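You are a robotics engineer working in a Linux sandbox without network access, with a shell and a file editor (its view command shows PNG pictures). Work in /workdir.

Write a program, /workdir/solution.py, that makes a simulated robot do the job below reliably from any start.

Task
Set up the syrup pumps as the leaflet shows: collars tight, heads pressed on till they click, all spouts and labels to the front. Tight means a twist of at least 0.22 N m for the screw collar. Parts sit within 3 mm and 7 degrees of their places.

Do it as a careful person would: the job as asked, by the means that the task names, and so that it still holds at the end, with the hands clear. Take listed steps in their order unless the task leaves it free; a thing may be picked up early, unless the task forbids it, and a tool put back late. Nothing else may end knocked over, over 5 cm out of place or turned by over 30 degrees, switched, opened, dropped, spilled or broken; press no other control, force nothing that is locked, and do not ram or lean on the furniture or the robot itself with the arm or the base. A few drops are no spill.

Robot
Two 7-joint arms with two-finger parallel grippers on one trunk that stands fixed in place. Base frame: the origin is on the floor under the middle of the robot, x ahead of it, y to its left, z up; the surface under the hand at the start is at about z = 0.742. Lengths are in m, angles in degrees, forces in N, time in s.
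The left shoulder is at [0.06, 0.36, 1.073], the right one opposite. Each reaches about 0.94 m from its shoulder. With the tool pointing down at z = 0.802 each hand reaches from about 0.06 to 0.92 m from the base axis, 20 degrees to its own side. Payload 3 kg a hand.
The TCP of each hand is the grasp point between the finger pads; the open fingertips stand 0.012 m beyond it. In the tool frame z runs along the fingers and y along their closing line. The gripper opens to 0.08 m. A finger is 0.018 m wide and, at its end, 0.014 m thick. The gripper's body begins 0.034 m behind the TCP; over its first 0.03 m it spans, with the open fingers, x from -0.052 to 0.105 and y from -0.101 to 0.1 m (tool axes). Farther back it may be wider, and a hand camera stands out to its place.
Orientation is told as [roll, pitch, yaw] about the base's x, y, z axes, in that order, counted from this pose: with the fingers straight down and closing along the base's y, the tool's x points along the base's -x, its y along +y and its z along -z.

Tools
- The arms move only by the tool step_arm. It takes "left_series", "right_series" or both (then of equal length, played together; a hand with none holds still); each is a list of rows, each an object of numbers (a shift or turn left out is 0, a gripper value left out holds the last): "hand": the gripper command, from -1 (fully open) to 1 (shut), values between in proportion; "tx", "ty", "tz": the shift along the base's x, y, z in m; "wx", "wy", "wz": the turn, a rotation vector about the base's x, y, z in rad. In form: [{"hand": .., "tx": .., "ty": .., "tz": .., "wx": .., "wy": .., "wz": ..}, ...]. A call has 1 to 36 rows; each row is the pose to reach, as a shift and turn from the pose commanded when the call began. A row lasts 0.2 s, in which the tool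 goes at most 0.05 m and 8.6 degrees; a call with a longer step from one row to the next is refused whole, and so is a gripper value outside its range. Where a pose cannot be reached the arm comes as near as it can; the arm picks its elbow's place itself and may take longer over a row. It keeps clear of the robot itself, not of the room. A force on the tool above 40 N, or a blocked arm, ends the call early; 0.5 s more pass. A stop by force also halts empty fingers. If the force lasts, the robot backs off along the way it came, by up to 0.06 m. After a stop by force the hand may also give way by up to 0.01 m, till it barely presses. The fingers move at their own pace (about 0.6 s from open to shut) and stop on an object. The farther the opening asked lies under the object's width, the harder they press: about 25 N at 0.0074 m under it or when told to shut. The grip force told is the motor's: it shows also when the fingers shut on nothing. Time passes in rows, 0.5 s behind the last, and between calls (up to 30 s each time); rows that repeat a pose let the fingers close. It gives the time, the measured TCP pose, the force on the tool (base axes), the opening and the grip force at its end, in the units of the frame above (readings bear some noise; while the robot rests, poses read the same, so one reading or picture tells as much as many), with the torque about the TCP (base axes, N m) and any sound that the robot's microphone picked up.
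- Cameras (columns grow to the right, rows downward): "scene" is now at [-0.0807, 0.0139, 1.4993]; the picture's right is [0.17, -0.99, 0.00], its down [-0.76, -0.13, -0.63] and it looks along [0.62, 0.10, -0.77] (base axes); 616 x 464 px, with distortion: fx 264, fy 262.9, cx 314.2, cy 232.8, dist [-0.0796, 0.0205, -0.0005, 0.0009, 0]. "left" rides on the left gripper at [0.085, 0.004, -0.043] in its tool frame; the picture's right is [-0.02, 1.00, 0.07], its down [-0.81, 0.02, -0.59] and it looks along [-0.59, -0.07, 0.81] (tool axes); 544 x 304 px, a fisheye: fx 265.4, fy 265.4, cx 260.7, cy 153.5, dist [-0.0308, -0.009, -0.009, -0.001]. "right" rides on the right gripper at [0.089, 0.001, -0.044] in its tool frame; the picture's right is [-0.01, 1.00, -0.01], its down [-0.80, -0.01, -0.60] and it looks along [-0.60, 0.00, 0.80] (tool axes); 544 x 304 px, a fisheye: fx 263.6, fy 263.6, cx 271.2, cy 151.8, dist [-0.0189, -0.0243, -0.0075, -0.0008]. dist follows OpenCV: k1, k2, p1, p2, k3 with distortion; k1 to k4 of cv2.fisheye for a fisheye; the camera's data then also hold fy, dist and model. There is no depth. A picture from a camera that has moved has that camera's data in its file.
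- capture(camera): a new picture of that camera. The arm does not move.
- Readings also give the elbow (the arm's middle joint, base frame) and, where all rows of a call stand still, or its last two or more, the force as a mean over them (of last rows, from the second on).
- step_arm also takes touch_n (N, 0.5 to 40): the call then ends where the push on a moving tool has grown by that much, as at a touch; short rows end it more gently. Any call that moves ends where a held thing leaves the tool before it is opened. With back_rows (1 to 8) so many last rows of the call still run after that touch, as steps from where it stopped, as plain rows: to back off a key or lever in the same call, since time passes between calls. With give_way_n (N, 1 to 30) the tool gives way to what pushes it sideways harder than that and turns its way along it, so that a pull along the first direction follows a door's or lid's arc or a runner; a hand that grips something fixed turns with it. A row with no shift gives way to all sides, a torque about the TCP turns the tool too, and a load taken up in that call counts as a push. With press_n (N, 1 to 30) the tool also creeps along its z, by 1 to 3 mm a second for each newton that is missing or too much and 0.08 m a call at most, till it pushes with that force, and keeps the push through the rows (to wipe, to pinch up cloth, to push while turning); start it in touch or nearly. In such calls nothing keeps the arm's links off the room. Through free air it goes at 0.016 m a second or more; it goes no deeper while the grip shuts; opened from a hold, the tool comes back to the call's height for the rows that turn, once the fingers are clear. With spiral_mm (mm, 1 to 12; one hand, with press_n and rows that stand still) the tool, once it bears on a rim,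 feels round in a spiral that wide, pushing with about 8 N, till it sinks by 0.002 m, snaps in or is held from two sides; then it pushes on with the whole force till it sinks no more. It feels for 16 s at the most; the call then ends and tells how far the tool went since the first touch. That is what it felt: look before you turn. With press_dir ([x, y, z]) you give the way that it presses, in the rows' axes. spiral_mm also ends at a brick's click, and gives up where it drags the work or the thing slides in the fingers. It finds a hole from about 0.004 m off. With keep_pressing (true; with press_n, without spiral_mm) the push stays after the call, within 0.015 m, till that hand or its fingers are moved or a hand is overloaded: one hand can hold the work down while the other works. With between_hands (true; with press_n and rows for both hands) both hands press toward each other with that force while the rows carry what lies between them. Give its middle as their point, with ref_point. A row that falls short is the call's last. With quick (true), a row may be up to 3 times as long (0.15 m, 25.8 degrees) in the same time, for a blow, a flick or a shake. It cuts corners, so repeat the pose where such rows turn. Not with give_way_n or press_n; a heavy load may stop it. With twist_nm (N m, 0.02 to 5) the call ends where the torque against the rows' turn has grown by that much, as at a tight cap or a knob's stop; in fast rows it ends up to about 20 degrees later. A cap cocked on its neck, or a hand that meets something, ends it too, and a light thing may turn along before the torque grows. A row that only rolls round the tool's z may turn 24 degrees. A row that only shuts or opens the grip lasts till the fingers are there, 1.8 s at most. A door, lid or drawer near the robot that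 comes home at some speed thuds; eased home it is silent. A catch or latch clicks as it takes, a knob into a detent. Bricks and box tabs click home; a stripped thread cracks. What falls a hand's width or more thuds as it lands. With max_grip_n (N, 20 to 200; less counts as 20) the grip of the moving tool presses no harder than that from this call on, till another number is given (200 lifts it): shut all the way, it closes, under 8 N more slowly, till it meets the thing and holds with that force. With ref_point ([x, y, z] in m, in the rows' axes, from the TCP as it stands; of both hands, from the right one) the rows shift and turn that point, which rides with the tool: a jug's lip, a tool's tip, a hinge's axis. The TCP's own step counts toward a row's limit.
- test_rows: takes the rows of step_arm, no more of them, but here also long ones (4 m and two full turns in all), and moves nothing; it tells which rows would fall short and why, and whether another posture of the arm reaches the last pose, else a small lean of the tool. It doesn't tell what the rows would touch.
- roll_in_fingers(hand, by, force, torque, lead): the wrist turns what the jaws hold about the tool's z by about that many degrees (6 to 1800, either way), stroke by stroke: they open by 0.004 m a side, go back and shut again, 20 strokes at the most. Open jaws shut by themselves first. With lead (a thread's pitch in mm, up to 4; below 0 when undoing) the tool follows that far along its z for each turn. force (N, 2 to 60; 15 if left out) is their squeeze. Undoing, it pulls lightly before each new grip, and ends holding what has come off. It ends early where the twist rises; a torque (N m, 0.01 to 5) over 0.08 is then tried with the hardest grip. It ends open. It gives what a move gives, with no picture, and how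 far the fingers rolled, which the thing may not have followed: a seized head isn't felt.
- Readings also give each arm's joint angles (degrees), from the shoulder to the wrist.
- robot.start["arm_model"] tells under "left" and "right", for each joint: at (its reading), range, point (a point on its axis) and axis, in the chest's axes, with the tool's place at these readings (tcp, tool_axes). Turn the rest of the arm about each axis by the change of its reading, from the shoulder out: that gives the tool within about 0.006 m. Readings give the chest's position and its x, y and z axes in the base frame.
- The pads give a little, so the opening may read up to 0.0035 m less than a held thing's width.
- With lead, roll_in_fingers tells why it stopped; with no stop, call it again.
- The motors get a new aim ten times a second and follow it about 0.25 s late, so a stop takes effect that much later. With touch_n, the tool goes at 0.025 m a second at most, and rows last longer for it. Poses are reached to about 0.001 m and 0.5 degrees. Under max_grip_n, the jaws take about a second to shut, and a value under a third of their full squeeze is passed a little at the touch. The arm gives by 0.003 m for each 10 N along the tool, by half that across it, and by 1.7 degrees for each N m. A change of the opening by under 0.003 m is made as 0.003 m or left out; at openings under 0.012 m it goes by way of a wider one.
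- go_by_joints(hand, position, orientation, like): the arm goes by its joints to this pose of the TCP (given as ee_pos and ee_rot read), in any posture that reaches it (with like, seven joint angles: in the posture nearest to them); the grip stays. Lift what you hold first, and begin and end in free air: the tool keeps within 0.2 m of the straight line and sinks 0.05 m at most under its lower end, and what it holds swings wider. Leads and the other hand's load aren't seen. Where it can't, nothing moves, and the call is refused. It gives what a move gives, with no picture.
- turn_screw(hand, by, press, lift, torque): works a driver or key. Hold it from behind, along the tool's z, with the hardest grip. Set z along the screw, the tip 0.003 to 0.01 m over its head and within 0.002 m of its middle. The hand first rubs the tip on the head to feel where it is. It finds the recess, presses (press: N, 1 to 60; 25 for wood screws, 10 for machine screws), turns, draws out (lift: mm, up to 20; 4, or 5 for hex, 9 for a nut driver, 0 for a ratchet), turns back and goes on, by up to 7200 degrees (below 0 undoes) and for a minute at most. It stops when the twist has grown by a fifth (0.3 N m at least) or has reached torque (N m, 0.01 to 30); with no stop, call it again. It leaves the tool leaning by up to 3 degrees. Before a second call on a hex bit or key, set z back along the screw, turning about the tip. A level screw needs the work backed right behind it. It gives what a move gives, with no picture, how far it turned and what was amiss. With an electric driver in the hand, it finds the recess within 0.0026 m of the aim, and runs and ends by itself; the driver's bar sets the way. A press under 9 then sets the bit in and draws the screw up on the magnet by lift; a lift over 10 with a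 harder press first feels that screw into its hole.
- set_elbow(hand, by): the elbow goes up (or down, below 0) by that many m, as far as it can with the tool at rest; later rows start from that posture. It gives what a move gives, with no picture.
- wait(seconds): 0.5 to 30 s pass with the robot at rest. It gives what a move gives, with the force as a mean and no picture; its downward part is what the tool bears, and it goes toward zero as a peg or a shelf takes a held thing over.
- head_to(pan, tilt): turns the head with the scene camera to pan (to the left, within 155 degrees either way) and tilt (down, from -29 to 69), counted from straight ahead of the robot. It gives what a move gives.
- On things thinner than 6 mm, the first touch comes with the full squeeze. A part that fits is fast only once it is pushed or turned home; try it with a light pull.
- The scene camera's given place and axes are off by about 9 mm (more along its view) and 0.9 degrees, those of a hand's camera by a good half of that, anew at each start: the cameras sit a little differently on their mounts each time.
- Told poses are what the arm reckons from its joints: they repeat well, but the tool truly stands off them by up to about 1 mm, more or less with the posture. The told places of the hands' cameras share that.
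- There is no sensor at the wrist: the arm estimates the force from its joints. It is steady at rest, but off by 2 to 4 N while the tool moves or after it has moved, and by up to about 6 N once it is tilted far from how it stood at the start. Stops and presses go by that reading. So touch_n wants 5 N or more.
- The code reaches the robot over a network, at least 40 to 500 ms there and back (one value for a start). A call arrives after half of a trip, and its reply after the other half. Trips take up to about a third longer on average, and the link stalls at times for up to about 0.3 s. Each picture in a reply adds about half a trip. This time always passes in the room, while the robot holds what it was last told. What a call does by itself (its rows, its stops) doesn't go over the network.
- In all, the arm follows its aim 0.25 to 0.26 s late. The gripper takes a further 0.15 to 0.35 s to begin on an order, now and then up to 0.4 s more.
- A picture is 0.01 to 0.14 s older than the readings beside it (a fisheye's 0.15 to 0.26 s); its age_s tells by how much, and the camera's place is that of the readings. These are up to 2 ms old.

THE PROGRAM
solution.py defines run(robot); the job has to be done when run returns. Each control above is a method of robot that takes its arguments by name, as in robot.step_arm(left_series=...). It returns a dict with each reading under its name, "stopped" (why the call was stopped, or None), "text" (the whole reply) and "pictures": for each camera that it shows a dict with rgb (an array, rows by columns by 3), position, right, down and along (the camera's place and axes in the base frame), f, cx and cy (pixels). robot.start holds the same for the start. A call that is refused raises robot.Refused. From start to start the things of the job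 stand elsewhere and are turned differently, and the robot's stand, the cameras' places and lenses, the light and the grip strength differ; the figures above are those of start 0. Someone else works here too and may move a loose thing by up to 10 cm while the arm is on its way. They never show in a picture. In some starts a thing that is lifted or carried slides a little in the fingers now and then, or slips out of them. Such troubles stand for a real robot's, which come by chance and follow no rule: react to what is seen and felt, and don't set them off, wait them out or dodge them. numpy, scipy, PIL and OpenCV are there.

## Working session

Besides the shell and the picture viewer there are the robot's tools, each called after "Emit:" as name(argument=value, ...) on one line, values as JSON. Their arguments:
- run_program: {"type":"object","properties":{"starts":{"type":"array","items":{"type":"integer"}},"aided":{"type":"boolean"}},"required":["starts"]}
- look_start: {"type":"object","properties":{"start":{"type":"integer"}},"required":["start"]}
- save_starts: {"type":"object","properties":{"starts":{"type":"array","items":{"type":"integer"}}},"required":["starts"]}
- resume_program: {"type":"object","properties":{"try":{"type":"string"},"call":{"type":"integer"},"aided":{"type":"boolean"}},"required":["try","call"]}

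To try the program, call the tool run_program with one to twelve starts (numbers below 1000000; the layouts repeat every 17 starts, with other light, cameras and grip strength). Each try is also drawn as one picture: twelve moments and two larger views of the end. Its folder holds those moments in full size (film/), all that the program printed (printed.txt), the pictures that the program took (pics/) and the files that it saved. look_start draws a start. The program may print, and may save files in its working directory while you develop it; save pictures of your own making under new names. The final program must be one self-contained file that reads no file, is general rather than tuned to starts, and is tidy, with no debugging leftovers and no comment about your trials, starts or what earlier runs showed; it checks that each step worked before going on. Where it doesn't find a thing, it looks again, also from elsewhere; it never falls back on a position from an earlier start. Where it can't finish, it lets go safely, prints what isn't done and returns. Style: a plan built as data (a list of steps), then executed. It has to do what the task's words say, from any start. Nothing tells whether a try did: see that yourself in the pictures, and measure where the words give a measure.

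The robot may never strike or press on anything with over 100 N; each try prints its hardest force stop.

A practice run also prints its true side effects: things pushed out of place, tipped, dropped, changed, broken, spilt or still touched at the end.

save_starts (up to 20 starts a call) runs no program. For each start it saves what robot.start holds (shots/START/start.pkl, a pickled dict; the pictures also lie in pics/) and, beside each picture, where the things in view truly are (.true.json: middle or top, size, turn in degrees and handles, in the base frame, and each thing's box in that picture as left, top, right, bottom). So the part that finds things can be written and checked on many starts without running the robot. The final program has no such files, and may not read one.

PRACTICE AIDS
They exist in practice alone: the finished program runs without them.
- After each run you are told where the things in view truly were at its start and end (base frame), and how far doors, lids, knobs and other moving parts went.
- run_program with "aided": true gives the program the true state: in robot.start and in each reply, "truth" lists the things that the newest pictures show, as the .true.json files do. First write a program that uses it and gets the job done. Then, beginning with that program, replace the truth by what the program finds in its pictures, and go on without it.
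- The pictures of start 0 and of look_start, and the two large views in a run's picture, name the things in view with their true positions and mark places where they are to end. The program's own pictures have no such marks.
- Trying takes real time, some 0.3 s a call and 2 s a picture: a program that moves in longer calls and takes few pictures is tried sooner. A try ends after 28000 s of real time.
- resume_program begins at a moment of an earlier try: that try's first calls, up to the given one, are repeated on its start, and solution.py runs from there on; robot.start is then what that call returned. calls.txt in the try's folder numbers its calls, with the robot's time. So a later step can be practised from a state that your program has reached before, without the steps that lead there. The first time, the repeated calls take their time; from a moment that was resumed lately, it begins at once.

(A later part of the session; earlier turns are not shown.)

```bash
cd /workdir && cat src/25_colour.py src/30_fit.py src/35_search.py
```

```text
def colour_logs(rgb):
    """Redness, yellowness and brightness; a camera's cast and the light only add to these."""
    logs = np.log(rgb + 6)
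    return np.stack([logs[..., 0] - logs[..., 1], logs[..., 1] - logs[..., 2], logs.max(-1)], -1)


def rises(values, low, high):
    """0 at low, 1 at high."""
    return np.clip((values - low) / (high - low), 0, 1)


def learn_table_tint(views, height):
    """Notes on each mount how its camera shows the table top, which covers most of the work area."""
    area = np.stack(np.meshgrid(np.linspace(0.45, 0.85, 40), np.linspace(-0.4, 0.6, 100), [height]), -1).reshape(-1, 3)
    for mount in {view.mount for view in views}:
        samples = [view.sample(view.image, pixels[inside])
                   for view in views if view.mount is mount for pixels, inside in [view.project(area)]]
        logs = colour_logs(np.vstack(samples))
        mount.table_tint = np.median(logs, axis=0)
        for reach in (0.1, 0.05):
            alike = np.linalg.norm((logs - mount.table_tint)[:, :2], axis=1) < reach
            mount.table_tint = np.median(logs[alike], axis=0)


def table_mask(logs):
    """The even stretches of a picture that have the table's colour somewhere; sheen and soft shadows belong to them."""
    smooth = cv2.GaussianBlur(logs * np.float32([2, 2, 1]), (0, 0), 1.0)
    slope = np.sqrt(sum(np.square(change).sum(-1) for change in np.gradient(smooth, axis=(0, 1))))
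    tint = np.linalg.norm(smooth[..., :2], axis=-1) / 2
    stretches = ndimage.label(ndimage.binary_opening((slope < 0.028) & (tint < 0.2), np.ones((3, 3))))[0]
    share = np.bincount(stretches.ravel(), ((tint < 0.05) & (logs[..., 2] > -0.6)).ravel()) / np.bincount(stretches.ravel())
    return (share > 0.2)[stretches] & (stretches > 0)


def colour_maps(view):
    """For each material, how much every pixel looks like it (0 to 1). Colours count from the table's."""
    logs = (colour_logs(view.image) - view.mount.table_tint).astype(np.float32)
    table = table_mask(logs)
    red, yellow, light = np.moveaxis(logs, -1, 0)
    if table.mean() > 0.03:
        light = light - np.percentile(light[table], 60).astype(np.float32)
    warm = red + yellow
    saturation = np.maximum(warm, red + 0.1) - 0.2
    chroma = np.exp(light) * (1 - np.exp(-saturation))
    tinted = rises(warm, 0.04, 0.13)
    vivid = rises(saturation - 0.5 * light, 0.45, 0.8) * rises(chroma, 0.15, 0.3)
    wood = (1 - vivid) * rises(saturation, 0.14, 0.3) * rises(light, -0.7, -0.3)
    bright = (1 - vivid) * rises(light + 0.55 * tinted, 0.15, 0.55)
    maps = {"vivid": vivid, "wood": wood, "white": bright * rises(saturation, 0.45, 0.2),
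            "metal": bright * rises(saturation, 0.6, 0.25),
            "dark": rises(chroma, 0.36, 0.2) * rises(light - tinted, -0.65, -1.3)}
    for name in ("wood", "white"):
        maps[name] = cv2.morphologyEx(maps[name], cv2.MORPH_OPEN, np.ones((3, 3)))
    return {"table": table.astype(np.float32), **{name: likeness * ~table for name, likeness in maps.items()}}

# ---------------------------------------------------------------------------------------------- edge fitting

@dataclass
class Edges:
    """Points on a body's edges as one picture shows them."""
    points: np.ndarray      # in the base frame
    pixels: np.ndarray
    normals: np.ndarray     # across the edge in the picture, outward on an outline
    gains: np.ndarray       # pixels along the normal for each m that the point moves
    outline: np.ndarray     # whether the body ends here


def visible_edges(body, view, others, inner=False, limit=260):
    """Points on the body's outline and, if asked, on its inner edges."""
    shape, eye = body.shape, view.eye
    sight = body.to_model(eye) - shape.edge_points
    facing = np.einsum("nij,nj->ni", shape.edge_normals, sight) > 0
    sharp = np.einsum("ni,ni->n", shape.edge_normals[:, 0], shape.edge_normals[:, 1]) < 0.5
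    rim = facing[:, 0] != facing[:, 1]
    chosen = np.flatnonzero(rim | (sharp & facing[:, 0] & inner))
    outward = unit(shape.edge_normals[chosen].sum(1)) @ body.pose[:3, :3].T
    points = body.to_base(shape.edge_points[chosen])
    across = unit(np.cross(shape.edge_directions[chosen] @ body.pose[:3, :3].T, points - eye))
    across *= np.where(np.einsum("ni,ni->n", across, outward) < 0, -1, 1)[:, None]
    probes = points + 0.4 * MM * np.where(rim[chosen, None], across, outward)
    own = body.entry(eye, probes)
    keep = np.flatnonzero(own > 1 if inner else np.isinf(own))
    keep = keep[view.unhidden(probes[keep] + 1.5 * MM * unit(eye - probes[keep]), others, 0.5 * MM,
                              fingers=body is not view.pads)]
    keep = keep[::len(keep) // (limit * (3 if inner else 1)) + 1]
    points, across = points[keep], across[keep]
    pixels = view.project(points)[0]
    slopes = (view.project(points[:, None] + 0.1 * MM * np.eye(3))[0] - pixels[:, None]) / (0.1 * MM)
    along = np.einsum("nij,ni->nj", slopes, np.cross(across, points - eye))
    normals = unit(along[:, ::-1] * (1, -1))
    normals *= np.where(np.einsum("nij,ni,nj->n", slopes, across, normals) < 0, -1, 1)[:, None]
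    return Edges(points, pixels, normals, np.einsum("nij,nj->ni", slopes, normals), np.isinf(own[keep]))


def match_edges(body, view, edges, reach):
    """How many pixels along its normal each edge lies in the picture, and how clear it is there (0 to 1)."""
    steps = np.arange(-reach - 2.0, reach + 2.1, 0.5)
    line = edges.pixels[:, None] + steps[:, None] * edges.normals[:, None]
    aside = 1.5 * (edges.normals[:, ::-1] * (1, -1))[:, None]
    profile = sum(view.sample(view.light, line + side * aside) for side in (-1, 0, 1)) / 3
    change = np.linalg.norm(profile[:, 4:-2] - profile[:, 2:-4], axis=-1)
    before, peak, after = change[:, :-2], change[:, 1:-1], change[:, 2:]
    logs = np.log(profile ** (1 / GAMMA) + 25)
    contrast = np.linalg.norm(logs[:, 6:-2] - logs[:, 2:-6], axis=-1)
    own = view.sample(view.colours[body.colour] - view.colours["table"], line)
    if body.colour == "dark":
        own = 0.3 * own - logs @ (-1, 0.7, 2)
    right_way = np.where(edges.outline[:, None], np.clip(0.4 + 1.2 * (own[:, :-8] - own[:, 8:]), 0.1, 1), 1)
    merit = ((peak >= before) & (peak > after)) * right_way * contrast ** 2 / (contrast ** 2 + 0.09 ** 2)
    offsets = steps[4:-4]
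    best = np.argmax(merit ** 2 * contrast ** 0.3 * np.exp(-(offsets / reach) ** 2), axis=1)
    at = np.arange(len(best)), best
    bend = np.minimum(before[at] - 2 * peak[at] + after[at], -1e-6)
    return offsets[best] + np.clip(0.25 * (before[at] - after[at]) / bend, -0.5, 0.5), merit[at]


def edge_equations(body, view, others, reach):
    """Edges, their offsets in the picture, and robust weights."""
    inner = body.kind in ("rack", "trough") and reach <= 3
    edges = visible_edges(body, view, [other for other in others if other is not body], inner)
    offsets, merit = match_edges(body, view, edges, reach)
    return edges, offsets, merit / (1 + (offsets / (0.3 * reach)) ** 2)


def motion_rows(edges, pivot):
    """How each edge offset answers to a twist about the pivot."""
    return np.hstack([edges.gains, np.cross(edges.points - pivot, edges.gains)])


def fit(body, views, others, slack, reaches=(8, 6, 4, 3, 2, 2)):
    """Moves the body onto its edges in the views; slack is how far each part of a twist may be expected to go.

    Returns the share of its visible edges that the pictures confirm."""
    start = body.pose
    stiffness = np.diag(1 / np.square(slack)) if np.ndim(slack) == 1 else np.linalg.inv(slack)
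    confirmed = 0.0
    for reach in reaches:
        normal, pull = stiffness.copy(), stiffness @ twist_between(body.pose, start)
        seen = confirmed = 0.0
        for view in views:
            edges, offsets, weights = edge_equations(body, view, others, reach)
            rows = motion_rows(edges, body.pose[:3, 3])
            normal += EDGE_TRUST * rows.T @ (rows * weights[:, None])
            pull += EDGE_TRUST * rows.T @ (offsets * weights)
            seen, confirmed = seen + len(weights), confirmed + weights.sum()
        body.pose = nudged(body.pose, np.linalg.solve(normal, pull))
        confirmed /= max(seen, 12)
    return confirmed


def settle(body, views, others):
    """As fit, for a thing at rest: it keeps its height and tilt unless the edges clearly ask for others."""
    reaches = (20, 20, 14, 14, 10) * (body.kind in ("rack", "stand", "board", "holder")) + (10, 8, 6, 4, 3, 2, 2)
    level = fit(body, views, others, LEVEL_SLACK, reaches)
    tipped = body.at(body.pose)
    free = fit(tipped, views, others, FREE_SLACK)
    if free > level + 0.08:
        body.pose = tipped.pose
        return free
    return level


def calibrate(world, views, bodies, reaches):
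    """Fits the bodies' places, the kit's scale, the table's height and the cameras' mounts to all views at once.

    Each hand's own finger pads help, since they are where the tool is."""
    mounts = list({id(view.mount): view.mount for view in views}.values())
    column = {id(thing): 2 + 6 * i for i, thing in enumerate([*mounts, *views, *bodies])}
    size = 2 + 6 * len(column)

    def block(thing):
        return column[id(thing)] + np.arange(6)

    for reach in reaches:
        normal, pull = np.zeros((size, size)), np.zeros(size)
        normal[[0, 1], [0, 1]] = 1 / np.square([0.03, world.table_slack])
        priors = [(m, MOUNT_SLACK, twist_between(m.error, pose())) for m in mounts]
        priors += [(view, WOBBLE_SLACK, -view.wobble) for view in views]
        priors += [(body, LEVEL_SLACK, np.zeros(6)) for body in bodies]
        for thing, slack, wish in priors:
            normal[block(thing), block(thing)] += 1 / slack ** 2
            pull[block(thing)] += wish / slack ** 2
        for view, body in itertools.product(views, bodies):
            edges, offsets, weights = edge_equations(body, view, world.bodies(), reach)
            camera = -motion_rows(edges, view.eye)
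            growth = np.einsum("ni,ni->n", edges.gains, edges.points - (*body.pose[:2, 3], world.table))
            rows = np.column_stack([growth, edges.gains[:, 2], camera @ np.kron(np.eye(2), view.told[:3, :3]),
                                    camera, motion_rows(edges, body.pose[:3, 3])])
            where = np.r_[0, 1, block(view.mount), block(view), block(body)]
            normal[np.ix_(where, where)] += EDGE_TRUST * rows.T @ (rows * weights[:, None])
            pull[where] += EDGE_TRUST * rows.T @ (offsets * weights)
        for view in (view for view in views if view.pads):
            edges, offsets, weights = edge_equations(view.pads, view, [], reach + 2)
            rows, where = -motion_rows(edges, view.eye), block(view.mount)
            offsets, rows = offsets + rows @ view.wobble, rows @ np.kron(np.eye(2), view.told[:3, :3])
            normal[np.ix_(where, where)] += PAD_TRUST * rows.T @ (rows * weights[:, None])
            pull[where] += PAD_TRUST * rows.T @ (offsets * weights)
        step = np.linalg.solve(normal, pull)
        world.resize(1 + step[0], step[1])
        for mount in mounts:
            mount.error = nudged(mount.error, step[block(mount)])
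        for view in views:
            view.wobble = view.wobble + step[block(view)]
        for body in bodies:
            body.pose = nudged(body.pose, step[block(body)] * (1, 1, 0, 0, 0, 1))


EDGE_TRUST, PAD_TRUST = 0.25, 0.08
MOUNT_SLACK = np.array([4 * MM] * 3 + [0.008] * 3)
WOBBLE_SLACK = np.array([0.3 * MM] * 3 + [0.0008] * 3)
LEVEL_SLACK = np.array([10 * MM, 10 * MM, 0.01 * MM, 1e-4, 1e-4, 0.3])
FREE_SLACK = np.array([10 * MM, 10 * MM, 3 * MM, 0.15, 0.15, 0.3])



# ---------------------------------------------------------------------------------------------- searching

def colour_volume(views, colour, blockers, grid):
    """How well all the views that see a grid point agree on the colour there."""
    total, weight = np.zeros(grid.shape[:-1], np.float32), np.zeros(grid.shape[:-1], np.float32)
    for view in views:
        pixels, inside = view.project(grid)
        distance = np.linalg.norm(grid[inside] - view.eye, axis=-1)
        maps = np.dstack([np.sqrt(view.colours[colour]), view.depth_map(blockers, colour)])
        likeness, free = view.sample(maps, pixels[inside]).T
        seen = (distance < free) * 0.3 / np.maximum(distance, 0.2)
        total[inside] += seen * likeness
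        weight[inside] += seen
    return (total / (weight + 0.15)) ** 3


def probe_points(body, margin, count=70):
    """Points just inside and well outside the body, for telling its colour from its surroundings."""
    shape = body.shape
    inner, around = (body.to_base(shape.skin + depth * shape.skin_normals) for depth in (-1.5 * MM, margin))
    low, high = inner[:, 2].min() - 2 * MM, inner[:, 2].max() + 2 * MM
    around = around[(around[:, 2] > low) & (around[:, 2] < high)]
    for drop in np.arange(0, high - low, margin):
        around = around[body.distance(around - drop * Z) > 0.7 * margin]
    picker = np.random.default_rng(0)
    return picker.choice(inner, count), picker.choice(around, count)


def search(body, rests, yaws, views, blockers, region, cell):
    """Likely poses of the body with their scores, best first: rest poses, turned and shifted within the region."""
    probes = [probe_points(body.at(rest), max(6 * MM, 1.7 * cell)) for rest in rests]
    everything = np.vstack([points for both in probes for points in both])
    pad = int(np.linalg.norm(everything[:, :2], axis=1).max() / cell) + 2
    floor, storey = everything[:, 2].min(), 1.5 * cell
    xs, ys = (np.arange(low - pad * cell, high + pad * cell, cell) for low, high in zip(*region))
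    zs = np.arange(floor, everything[:, 2].max() + storey, storey)
    grid = np.stack(np.meshgrid(zs, xs, ys, indexing="ij"), -1)[..., [1, 2, 0]].astype(np.float32)
    volume = colour_volume(views, body.colour, blockers, grid)
    width, length = len(xs) - 2 * pad, len(ys) - 2 * pad
    found = []
    for rest, (inner, around) in zip(rests, probes):
        scores = np.zeros((len(yaws), width, length), np.float32)
        for score, yaw in zip(scores, yaws):
            for points, gather in ((inner, np.add), (around, np.subtract)):
                cells = (apply(turn(Z, yaw), points) - floor * Z) / (cell, cell, storey) + (pad, pad, 0)
                for i, j, k in cells.round().astype(int):
                    gather(score, volume[k, i:i + width, j:j + length], out=score)
        best = scores.max(0) / len(inner)
        peaks = np.argwhere((best == ndimage.maximum_filter(best, 9)) & (best > 0.04))
        found += [(best[i, j], shift((xs[i + pad], ys[j + pad], 0)) @ turn(Z, yaws[scores[:, i, j].argmax()]) @ rest)
                  for i, j in peaks]
    return sorted(found, key=lambda entry: -entry[0])


def colour_contrast(body, places, views, others):
    """For each place, how much more the views show the body's colour within it than around it."""
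    probes = body.to_model(np.stack(probe_points(body, 8 * MM)))
    likeness = colour_volume(views, body.colour, others, np.stack([body.at(p).to_base(probes) for p in places]))
    return likeness.mean(2) @ (1, -1)


def nearest_views(views, body, others, count=6):
    points = body.to_base(body.shape.cloud[::len(body.shape.cloud) // 20])
    return sorted(views, key=lambda view: -view.unhidden(points, others).mean()
                  / np.linalg.norm(view.eye - body.middle))[:count]
```

```bash
cd /workdir && cat src/40_world.py src/60_rig.py
```

```text
# ---------------------------------------------------------------------------------------------- the work area

NOMINAL_TABLE = 0.742
WORK_AREA = np.array([(0.2, -0.62), (1.02, 0.8)])

# For each kind: the search grid (mm), the yaws to try, and the ways it can rest as (roll, pitch, mm above the table).
SEARCHES = {
    "rack": (8, range(-88, 92, 4), [(0, 0, 0)]),
    "leaflet foot": (8, range(-45, 48, 3), [(0, 0, 0)]),
    "stand": (8, range(-90, 90, 5), [(0, 0, 0)]),
    "holder": (5, range(-90, 90, 3), [(0, 0, 0)]),
    "board": (6, range(-90, 90, 5), [(0, 0, 0)]),
    "trough": (4, range(-90, 90, 3), [(0, 0, 0)]),
    "plate": (3, range(-90, 90, 10), [(0, 0, 5), (0, 90, 0), (0, 90, 15)]),
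    "bottle": (6, range(0, 360, 10), [(0, 0, 0), (0, 90, 0)]),
    "stem": (4, range(0, 360, 6), [(0, 0, 6), (0, 83, 0), (0, 105, 0)]),
    "collar": (4, range(0, 180, 15), [(0, 0, 0), (0, 90, 0)]),
    "head": (3, range(0, 360, 5), [(0, 0, 0), (0, 0, 12), (0, 15, 0), (0, 15, 12), (0, -12, 12),
                                   (75, 0, 0), (-75, 0, 0), (180, 0, 0)]),
}

# Where the print is on the front face and a plain patch to compare it with (heights), the half width of both,
# how many faces are alike but for the print, and how much paler than the plain patch it looks.
PRINTS = {"bottle": ((52, 80), (36, 44), 17, 4, 0.5), "plate": ((17, 24), (30, 34), 17, 2, 0.2)}


class World:
    """What is known of the table and the things on it."""

    def __init__(self):
        self.table, self.table_slack, self.scale = NOMINAL_TABLE, 10 * MM, 0.97
        self.outline = self.bare = None
        self.known = []

    def bodies(self, *kinds, but=()):
        return [body for body in self.known if (not kinds or body.kind in kinds) and body not in but]

    def new_body(self, kind):
        return Body(kind, shape_of(kind), shift(self.table * Z), self.scale, COLOURS[kind])

    def resize(self, factor, rise):
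        for body in self.known:
            body.scale *= factor
            body.pose = shift(((body.pose[2, 3] - self.table) * (factor - 1) + rise) * Z) @ body.pose
        self.scale *= factor
        self.table += rise

    def cloud(self, but=()):
        """Points all over the known things."""
        return np.vstack([np.empty((0, 3))] + [body.to_base(body.shape.cloud) for body in self.bodies(but=but)])

    def headroom(self, points, but=()):
        """How far each point lies above the height at which it can pass over everything near it."""
        cell, corner, cloud = 0.01, np.array([-0.5, -1.2]), self.cloud(but)
        heights = np.full((240, 240), self.table + (0.125 if len(self.bodies("stem")) == 3 else 0.175))
        np.maximum.at(heights, tuple(((cloud[:, :2] - corner) / cell).astype(int).T), cloud[:, 2])
        cells = np.moveaxis(((points[..., :2] - corner) / cell).astype(int), -1, 0)
        return points[..., 2] - ndimage.maximum_filter(heights, 7)[tuple(cells)] - 0.02

    def resting(self, body, roll, pitch, height):
        """The body's pose when it rests this way over the base's origin."""
        tipped = body.at(turn(Y, pitch) @ turn(X, roll))
        lowest = tipped.to_base(body.shape.corners)[:, 2].min()
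        return shift((*-tipped.middle[:2], self.table + height * MM * body.scale - lowest)) @ tipped.pose

    def find_table(self, views):
        """Notes the outline of the table top, and points in the midst of its bare stretches."""
        grid = np.stack(np.meshgrid(np.arange(0.1, 1.3, 0.01), np.arange(-0.8, 1.0, 0.01), [self.table]), -1)[:, :, 0]
        bare = ndimage.binary_opening(colour_volume(views, "table", [], grid) > 0.15, np.ones((5, 5)))
        patches = ndimage.label(bare)[0]
        large = (np.bincount(patches.ravel()) > 200)[patches] & bare
        if not large.any():
            raise Trouble("the table top is not in sight")
        self.outline = cv2.convexHull(grid[large, :2].astype(np.float32))
        self.bare = grid[ndimage.distance_transform_edt(large) > 3]

    def inside_table(self, point):
        """How far the point lies within the table's outline."""
        return cv2.pointPolygonTest(self.outline, (float(point[0]), float(point[1])), True)

    def free_places(self, body):
        """Poses in which the body can be put down with room round it: upright, or lying as it does."""
        cloud = self.cloud(but=[body])[::7]
        apart = np.linalg.norm(self.bare[:, None, :2] - cloud[:, :2], axis=2) - 0.06 * (cloud[:, 2] > self.table + 0.04)
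        room = np.minimum(apart.min(1), [self.inside_table(point) for point in self.bare]) - body.shape.radius
        merit = np.minimum(room, 0.04) - 0.15 * np.linalg.norm(self.bare[:, :2] - (0.52, 0), axis=1)
        spots = []
        for point in self.bare[np.argsort(-merit)]:
            if len(spots) < 5 and all(np.linalg.norm(point - spot) > 0.07 for spot in spots):
                spots.append(point)
        rests = [self.resting(body, *SEARCHES[body.kind][2][body.kind == "stem"][:2], 0)]
        if body.pose[2, 2] < 0.8:
            rests.append(self.resting(body, *Rotation.from_matrix(body.pose[:3, :3]).as_euler("xyz", degrees=True)[:2], 0))
        return [shift(spot * (1, 1, 0)) @ turn(Z, yaw) @ rest
                for spot in spots for yaw in range(0, 360, 30) for rest in rests]

    def candidates(self, kind, views, count, region=WORK_AREA, but=()):
        """The places on the table where the colours suggest a thing of this kind."""
        body, (cell, yaws, rests) = self.new_body(kind), SEARCHES[kind]
        rests = [self.resting(body, *rest) for rest in rests]
        found = search(body, rests, yaws, views, self.bodies(but=but), region, cell * MM)
        chosen = []
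        for trial in (body.at(place) for _, place in found):
            crowd = sum(gap_between(trial.pose, other.pose)[0] < 0.03 for other in chosen)
            if len(chosen) < count and crowd < min(len(rests), 4) and self.inside_table(trial.middle) > -0.01:
                chosen.append(trial)
        return [trial.at(trial.pose @ turn(Z, spin)) for trial in chosen
                for spin in ((0, 30, 60) if kind == "bottle" and trial.pose[2, 2] > 0.9 else (0,))]

    def stock_places(self, kind, views, but=()):
        """The places in the stem stand or the plate holder where a thing of this kind may be."""
        body = self.new_body(kind)
        if kind == "stem":
            return [body.at(stand.pose @ shift(np.array([0, y, STAND_FOOT]) * MM * self.scale))
                    for stand in self.bodies("stand") for y in (-STAND_PITCH, 0, STAND_PITCH)]
        places = [holder.pose @ shift(np.array([0, y, HOLDER_FOOT]) * MM * self.scale)
                  for holder in self.bodies("holder") for y in range(-96, 97, 8)]
        if kind != "plate" or not places:
            return []
        scores = colour_contrast(body, places, views, self.bodies(but=but))
        return [body.at(places[i]) for i in np.flatnonzero(scores > 0.4 * scores.max())]

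    def best_of(self, trials, views, count=1, but=()):
        """Fits the trials to the views and returns the best ones that don't overlap anything."""
        others, merits, chosen = self.bodies(but=but), {}, []
        for trial in trials:
            near = nearest_views(views, trial, others)
            edges = settle(trial, near, others)
            merits[trial] = edges * np.sqrt(max(colour_contrast(trial, [trial.pose], near, others)[0], 0))
            trial.merit = (merits[trial], edges)
        for trial in sorted(trials, key=merits.get, reverse=True):
            inner = probe_points(trial, 6 * MM)[0]
            if (merits[trial] > max([FOUND] + [0.5 * merits[best] for best in chosen]) and all(np.mean(other.distance(inner) < -2 * MM) < 0.2 for other in others)
                    and all(np.mean(other.distance(inner) < 2 * MM) < 0.2 for other in chosen)):
                chosen.append(trial)
        return chosen[:count]

    def gather(self, kind, count, views):
        """Adds things of this kind until so many are known; returns whether they are."""
        for attempt in range(count + 1):
            missing = count - len(self.bodies(kind))
            if missing:
                trials = self.candidates(kind, views, 6 + 4 * missing) if attempt else self.stock_places(kind, views)
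                self.known += self.best_of(trials, views, missing)
        return len(self.bodies(kind)) == count

    def find_leaflet(self, views):
        """The leaflet stands behind the rack and has a size of its own."""
        region = np.array([(self.bodies("rack")[0].pose[0, 3] + 0.05, -0.3), (1.15, 0.8)])
        trials = [replace(self.new_body("leaflet"), pose=foot.pose, scale=scale)
                  for foot in self.candidates("leaflet foot", views, 3, region)
                  for scale in np.arange(0.88, 1.14, 0.04)]
        merits = [fit(trial, nearest_views(views, trial, self.known), self.known, 4 * LEVEL_SLACK,
                      (24, 24, 16, 16, 10, 8)) for trial in trials]
        return [trials[np.argmax(merits)]] if trials and max(merits) > 0.3 else []

    def tell_flavours(self, three, views):
        tints = []
        for body in three:
            points, others = probe_points(body, 6 * MM, 200)[0], self.bodies(but=[body])
            logs = np.vstack([colour_logs(view.sample(view.image, view.project(points)[0]))[view.unhidden(points, others)]
                              - view.mount.table_tint for view in nearest_views(views, body, others)])
            strength = np.linalg.norm(logs[:, :2], axis=1)
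            tints.append(np.median(logs[strength >= np.percentile(strength, 40)], axis=0))
        for body, flavour in zip(three, flavours_of(tints)):
            body.flavour = flavour

    def open_points(self, body):
        """Points on the body that no other thing encloses."""
        points = body.to_base(body.shape.cloud[::len(body.shape.cloud) // 60])
        free = np.min([other.distance(points) for other in self.bodies(but=[body])], axis=0) > 0
        return points[free] if free.sum() > 3 else points

    def confirm(self, body, views):
        """Fits the body to the views if they show it at about its place; returns whether they do."""
        seen = body.at(body.pose)
        if settle(seen, views, self.bodies(but=[body])) < CONFIRMED:
            return False
        body.pose = seen.pose
        return True

    @staticmethod
    def faces(body):
        """The body turned to each of its faces that may bear the print."""
        return [body.at(body.pose @ turn(Z, angle)) for angle in range(0, 360, 360 // PRINTS[body.kind][3])]

    def face_front(self, body, views):
        """Turns the model's front to the printed face; returns whether the views tell which that is."""
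        paleness, faces, scores = PRINTS[body.kind][4], self.faces(body), []
        for face in faces:
            total, weight = 0.5 * 0.2, 0.2
            for view, points in itertools.product(views, [face.to_base(print_patches(body))]):
                sight = view.eye - points[0].mean(0)
                seen = view.unhidden(points.reshape(-1, 3), self.bodies(but=[body]), 0.5 * MM).reshape(2, -1)
                clarity = (-unit(sight) @ face.pose[:3, 0] - 0.35) / np.linalg.norm(sight)
                if clarity > 0 and seen.mean(1).min() > 0.5:
                    logs = colour_logs(view.sample(view.image, view.project(points)[0])) - view.mount.table_tint
                    vivid = np.average(np.linalg.norm(logs[..., :2] - 0.1, axis=-1), 1, seen)
                    total, weight = total + clarity * rises(1 - vivid[0] / vivid[1], 0, paleness), weight + clarity
            scores.append(total / weight)
        body.pose = faces[np.argmax(scores)].pose
        body.scores = np.round(sorted(scores), 2)
        return np.diff(sorted(scores))[-1] > 0.3


def print_patches(body):
    """Points of the model on its print, and on a plain patch of the same face."""
    printed, plain, half = PRINTS[body.kind][:3]
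    return np.stack([np.stack(np.meshgrid(body.shape.low[0] / MM, np.linspace(-half, half, 18),
                                          np.linspace(*heights, 6)), -1).reshape(-1, 3) * MM
                     for heights in (printed, plain)])


FOUND, CONFIRMED = 0.1, 0.25


def flavours_of(tints):
    """Berry is the reddest of three tints, and honey the yellower and brighter of the other two."""
    berry = np.argmax(np.dot(tints, (1, -1, 0)))
    maple, honey = (i for i in np.argsort(np.dot(tints, (-2, 1, 1.5))) if i != berry)
    names = {berry: "berry", maple: "maple", honey: "honey"}
    return [names[i] for i in range(3)]


def leaflet_panel(leaflet, rows=60, columns=120):
    """A grid of points over the leaflet's last panel, which shows the station from above."""
    across, up = np.meshgrid(np.linspace(-8, -198, columns), np.linspace(0.32, 0.01, rows))
    return leaflet.to_base(np.stack([144 * up, across, 265 * up], -1) * MM)


def read_leaflet(leaflet, view):
    """The flavours from left to right, or None if the drawing does not show clearly."""
    logs = colour_logs(view.sample(view.image, view.project(leaflet_panel(leaflet))[0]))
    logs -= np.median(logs[logs[..., 2] > np.percentile(logs[..., 2], 70)], axis=0)
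    ink = ndimage.binary_opening(logs[..., 2] < -0.2, np.ones((5, 5)))
    rows, columns = np.flatnonzero(ink.mean(1) > 0.3), np.flatnonzero(ink.mean(0) > 0.4)
    if not (35 < len(rows) < 56 and 62 < len(columns) < 88):
        return None
    bottles = logs[rows[len(rows) // 12:len(rows) * 5 // 12]][:, columns[5:-5]]
    tints = []
    for bottle in np.array_split(bottles, 3, axis=1):
        strength = np.linalg.norm(bottle[..., :2], axis=-1) * np.exp(bottle[..., 2])
        tints.append(bottle[strength >= np.percentile(strength, 80)].mean(0))
    return flavours_of(tints) if np.linalg.norm(np.array(tints)[:, :2], axis=1).min() > 0.12 else None



# ---------------------------------------------------------------------------------------------- moving and looking

# The things to find, with how many there are of each, in the order in which they are best told apart.
INVENTORY = (("bottle", 3), ("stand", 1), ("holder", 1), ("board", 1), ("trough", 1), ("plate", 3), ("stem", 3),
             ("collar", 3), ("head", 3))

# Views as (how far to the arm's own side the target lies, distance, yaw, lean): of the table, and round the rack.
OVERVIEWS = ((0.08, 0.44, 20, 15), (0.33, 0.42, 0, 5))
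RACK_VIEWS = ((0, 0.29, -30, 12), (0, 0.25, 75, 22), (0, 0.31, 155, 18), (0.29, 0.40, 165, 18), (0.29, 0.36, 80, 28))
TABLE_MIDDLE = (0.57, 0.07, NOMINAL_TABLE)
REBOUND = 0.8 * MM      # how far the tool rests above a surface after it has touched it


class Rig:
    """Both arms: moves them over the things, one at a time, and looks with their cameras."""

    def __init__(self, robot):
        self.link = Link(robot)
        self.world = World()
        self.arms = [Arm(self.link, side) for side in SIDES]
        self.planner = Planner(self.world, self.arms)

    def park(self, but=None):
        for arm in self.arms:
            if arm is not but and gap_between(arm.pose, arm.home)[0] > 0.02:
                self.travel(arm, arm.home, alone=False)

    def travel(self, arm, target, opening=None, alone=True):
        """Goes up, across over everything on the way, and down to the target."""
        if alone:
            self.park(but=arm)
        rows = np.array([arm.pose, *arm.route(target, TRAVEL_SPEED)])
        points = gripper_cloud(rows)
        if arm.load is not None:
            load = [arm.load.at(row @ inverse(arm.grip.tool)).to_base(arm.load.shape.cloud[::5]) for row in rows]
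            points = np.concatenate([points, load], axis=1)
        heights = rows[:, 2, 3] + np.maximum(-self.world.headroom(points, but=[arm.load]).min(1), 0)
        apart = np.abs(np.arange(len(rows)) - np.arange(len(rows))[:, None])
        rows[:, 2, 3] = (heights - 0.025 * apart).max(1)
        arm.move(rows[0])
        arm.drive(rows[1:], opening)
        if rows[-1, 2, 3] > heights[-1] + 0.01:
            arm.move(shift((heights[-1] - target[2, 3]) * Z) @ target, TRAVEL_SPEED / 2)
        if arm.pose[2, 3] > target[2, 3] + 2 * MM:
            arm.creep(target)

    def tour(self, centre, stops):
        """Pictures by both hands from the stops round the centre pose, drawn in where they are out of reach."""
        views = []
        for arm, (aside, distance, yaw, lean) in itertools.product(self.arms, stops):
            target = apply(centre, (0, arm.outward * aside, 0.01))
            tool = arm.viewpoint(target, distance, -arm.outward * yaw, lean)
            tools = [shift(unit((arm.shoulder - target) * (1, 1, 0)) * back) @ tool for back in np.arange(0, 0.3, 0.02)]
            free = self.world.headroom(gripper_cloud(tools)).min(1) > -0.03
            for index in np.flatnonzero(free & (arm.spare(tools) > 8))[:1]:
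                self.travel(arm, tools[index], FULL_OPENING)
                views.append(arm.picture())
        return views

    def look(self, points, earlier=(), but=(), facing=None):
        """A close, clear picture of the points from another side than the earlier ones, or of a face with this normal."""
        middle, others = points.mean(0), self.world.bodies(but=but)
        nearest = max(0.17, 2.3 * np.linalg.norm(points - middle, axis=1).max())
        sample = points[::len(points) // 16 + 1]
        options = []
        for arm in self.arms:
            tools = np.array([[arm.viewpoint(middle, nearest + more, yaw, lean) for more in np.arange(0, 0.25, 0.025)]
                              for yaw in range(0, 360, 20) for lean in (-16, 0, 16)])
            free = self.world.headroom(gripper_cloud(tools)[..., ::4, :]).min(-1) > 0
            free[free] = arm.spare(tools[free]) > 12
            for tool in (row[usable.argmax()] for row, usable in zip(tools, free) if usable.any()):
                eye = (tool @ arm.camera)[:3, 3]
                seen = np.mean(np.min([body.entry(eye, sample) for body in others], axis=0) > 0.98)
                news = min([rises(angle_between(eye - middle, view.eye - middle), 0, 55) for view in earlier] + [1])
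                square = 1.0 if facing is None else unit(eye - middle) @ facing - 0.3
                effort = gap_between(arm.pose, tool)[0] + gap_between(arm.pose, tool)[1] / 1000
                options.append(((seen + 0.02) * news * square / np.linalg.norm(eye - middle) / (1 + effort), arm, tool))
        if not options:
            raise Trouble("no hand gets a view of the place")
        _, arm, tool = max(options, key=lambda option: option[0])
        self.travel(arm, tool, FULL_OPENING)
        return arm.picture()

    def looks(self, points, count, but=()):
        views = []
        for _ in range(count):
            views.append(self.look(points, views, but))
        return views

    def find_rack(self):
        """Finds the rack and the leaflet from high up; returns the pictures."""
        world, views = self.world, []
        for aside in ((0, 0, 0), (0.08, 0.06, 0), (-0.08, -0.06, 0)):
            views += self.tour(shift(np.add(TABLE_MIDDLE, aside)), OVERVIEWS)
            learn_table_tint(views, world.table)
            world.find_table(views)
            trials = [trial.at(trial.pose @ turn(Z, spin)) for trial in world.candidates("rack", views, 4)
                      for spin in (0, 180)]
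            merits = [np.mean(sorted(fit(trial.at(trial.pose), [view], [], FREE_SLACK, (20, 14, 10, 8, 6, 4, 3, 3))
                                     for view in views)[-2:]) for trial in trials]
            if trials and max(merits) > 0.28:
                world.known = [trials[np.argmax(merits)]]
                calibrate(world, views, world.known, (20, 14, 10, 7, 5))
                world.known += world.find_leaflet(views)
                return views
        raise Trouble("the rack is not in sight")

    def touch_rack(self):
        """Finds the table's height by touching the floor of the rack's tray with the fingertips."""
        world, rack = self.world, self.world.bodies("rack")[0]
        spots = [rack.at(rack.pose @ shift(np.array([TRAY_X, y, FLOOR]) * MM * rack.scale)).pose for y in (-40, 0, 40)]
        tools = [shift(FINGERTIP * MM * Z) @ spot @ turn(Z, yaw) @ DOWN for spot in spots for yaw in (0, 180)]
        options = [(min(spare / 30, 1) + 50 * clearance(shift(-5 * MM * Z) @ tool, 0, world.cloud(but=[rack])), arm, tool)
                   for arm in self.arms for spare, tool in zip(arm.spare(tools), tools)]
        _, arm, tool = max(options, key=lambda option: option[0])
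        self.travel(arm, shift(15 * MM * Z) @ tool, opening=0)
        if not arm.feel(shift(-15 * MM * Z) @ tool):
            raise Trouble("the rack's floor was not felt")
        world.resize(1, arm.pose[2, 3] - tool[2, 3] - REBOUND)
        world.table_slack = 0.001 * MM
        arm.move(shift(30 * MM * Z) @ tool)

    def take_stock(self, views, inventory=INVENTORY):
        """Finds the things of the inventory, looking again from other places while a part is missing."""
        world, rack = self.world, self.world.bodies("rack")[0]
        for aside in ((0, 0, 0), (-0.1, 0, 0), (0.1, 0, 0)):
            if any(aside):
                views = views + self.tour(rack.pose @ shift(aside), RACK_VIEWS[2:] + OVERVIEWS)
            missing = [kind for kind, count in inventory if not world.gather(kind, count, views) and kind in GRIPS]
            if not missing:
                break
        for kind in PRINTS:
            if len(world.bodies(kind)) == 3:
                world.tell_flavours(world.bodies(kind), views)

    def survey(self):
        """Finds everything on the table and calibrates the cameras on the way."""
        world = self.world
        views = self.find_rack()
        racks = world.bodies("rack")
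        views += self.tour(racks[0].pose, RACK_VIEWS)
        calibrate(world, views, racks, (12, 8, 6, 4, 3))
        for arm in self.arms:
            arm.mount.known = True
        calibrate(world, views, racks, (3, 3, 2, 2))
        for kind, count in INVENTORY[:2]:
            world.gather(kind, count, views)
        self.touch_rack()
        calibrate(world, views, racks, (8, 6, 4, 3, 3, 2, 2, 2))
        world.known = racks + (world.find_leaflet(views) or world.bodies("leaflet"))
        world.find_table(views)
        self.take_stock(views)

    def read_order(self):
        """The flavours from left to right as the leaflet shows them."""
        world, rack, views = self.world, self.world.bodies("rack")[0], []
        for _ in range(5):
            leaflets = world.bodies("leaflet")
            if leaflets:
                panel = leaflet_panel(leaflets[0], 5, 7).reshape(-1, 3)
                views.append(self.look(panel, views, leaflets, apply(pose(leaflets[0].pose[:3, :3]), (-0.88, 0, 0.48))))
                order = read_leaflet(leaflets[0], views[-1])
                if order:
                    return order
            views.append(self.look(rack.to_base(box((200, 330), (0, 400), (0, 150)) * MM), views, leaflets, -X))
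            world.known = world.bodies(but=leaflets)
            world.known += world.find_leaflet(views) or leaflets
        raise Trouble("the leaflet can't be read")

    def locate(self, part):
        """Measures the part where it was last seen; if it isn't there, searches in ever wider rounds."""
        world = self.world
        for radius in (0.13, 0.25, 0.6, None):
            views = self.looks(world.open_points(part), 2, but=[part])
            if world.confirm(part, views):
                return views
            if radius is None:
                raise Trouble(f"the {part.kind} is not to be found")
            spot = np.array([*part.middle[:2], world.table])
            if radius < 0.2:
                views += self.looks(spot + lathe((radius, 0.02), (radius / 2, 0.02), sides=8), 4, but=[part])
            else:
                views += self.tour(world.bodies("rack")[0].pose @ shift((0.1 - radius / 3) * X), RACK_VIEWS + OVERVIEWS)
            region = np.clip([spot[:2] - radius, spot[:2] + radius], *WORK_AREA)
            trials = world.stock_places(part.kind, views, [part]) + world.candidates(part.kind, views, 12, region, [part])
            for found in world.best_of(trials, views, but=[part]):
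                part.pose = found.pose

    def find_print(self, part, views):
        """Turns the model's front to the part's label or lettering, looking at face after face till that is clear."""
        for face in self.world.faces(part) * 2:
            if self.world.face_front(part, views):
                return
            views = views + [self.look(face.to_base(print_patches(part)[0]), views[2:], [part], -face.pose[:3, 0])]
        raise Trouble(f"the print on the {part.kind} is not to be seen")
```

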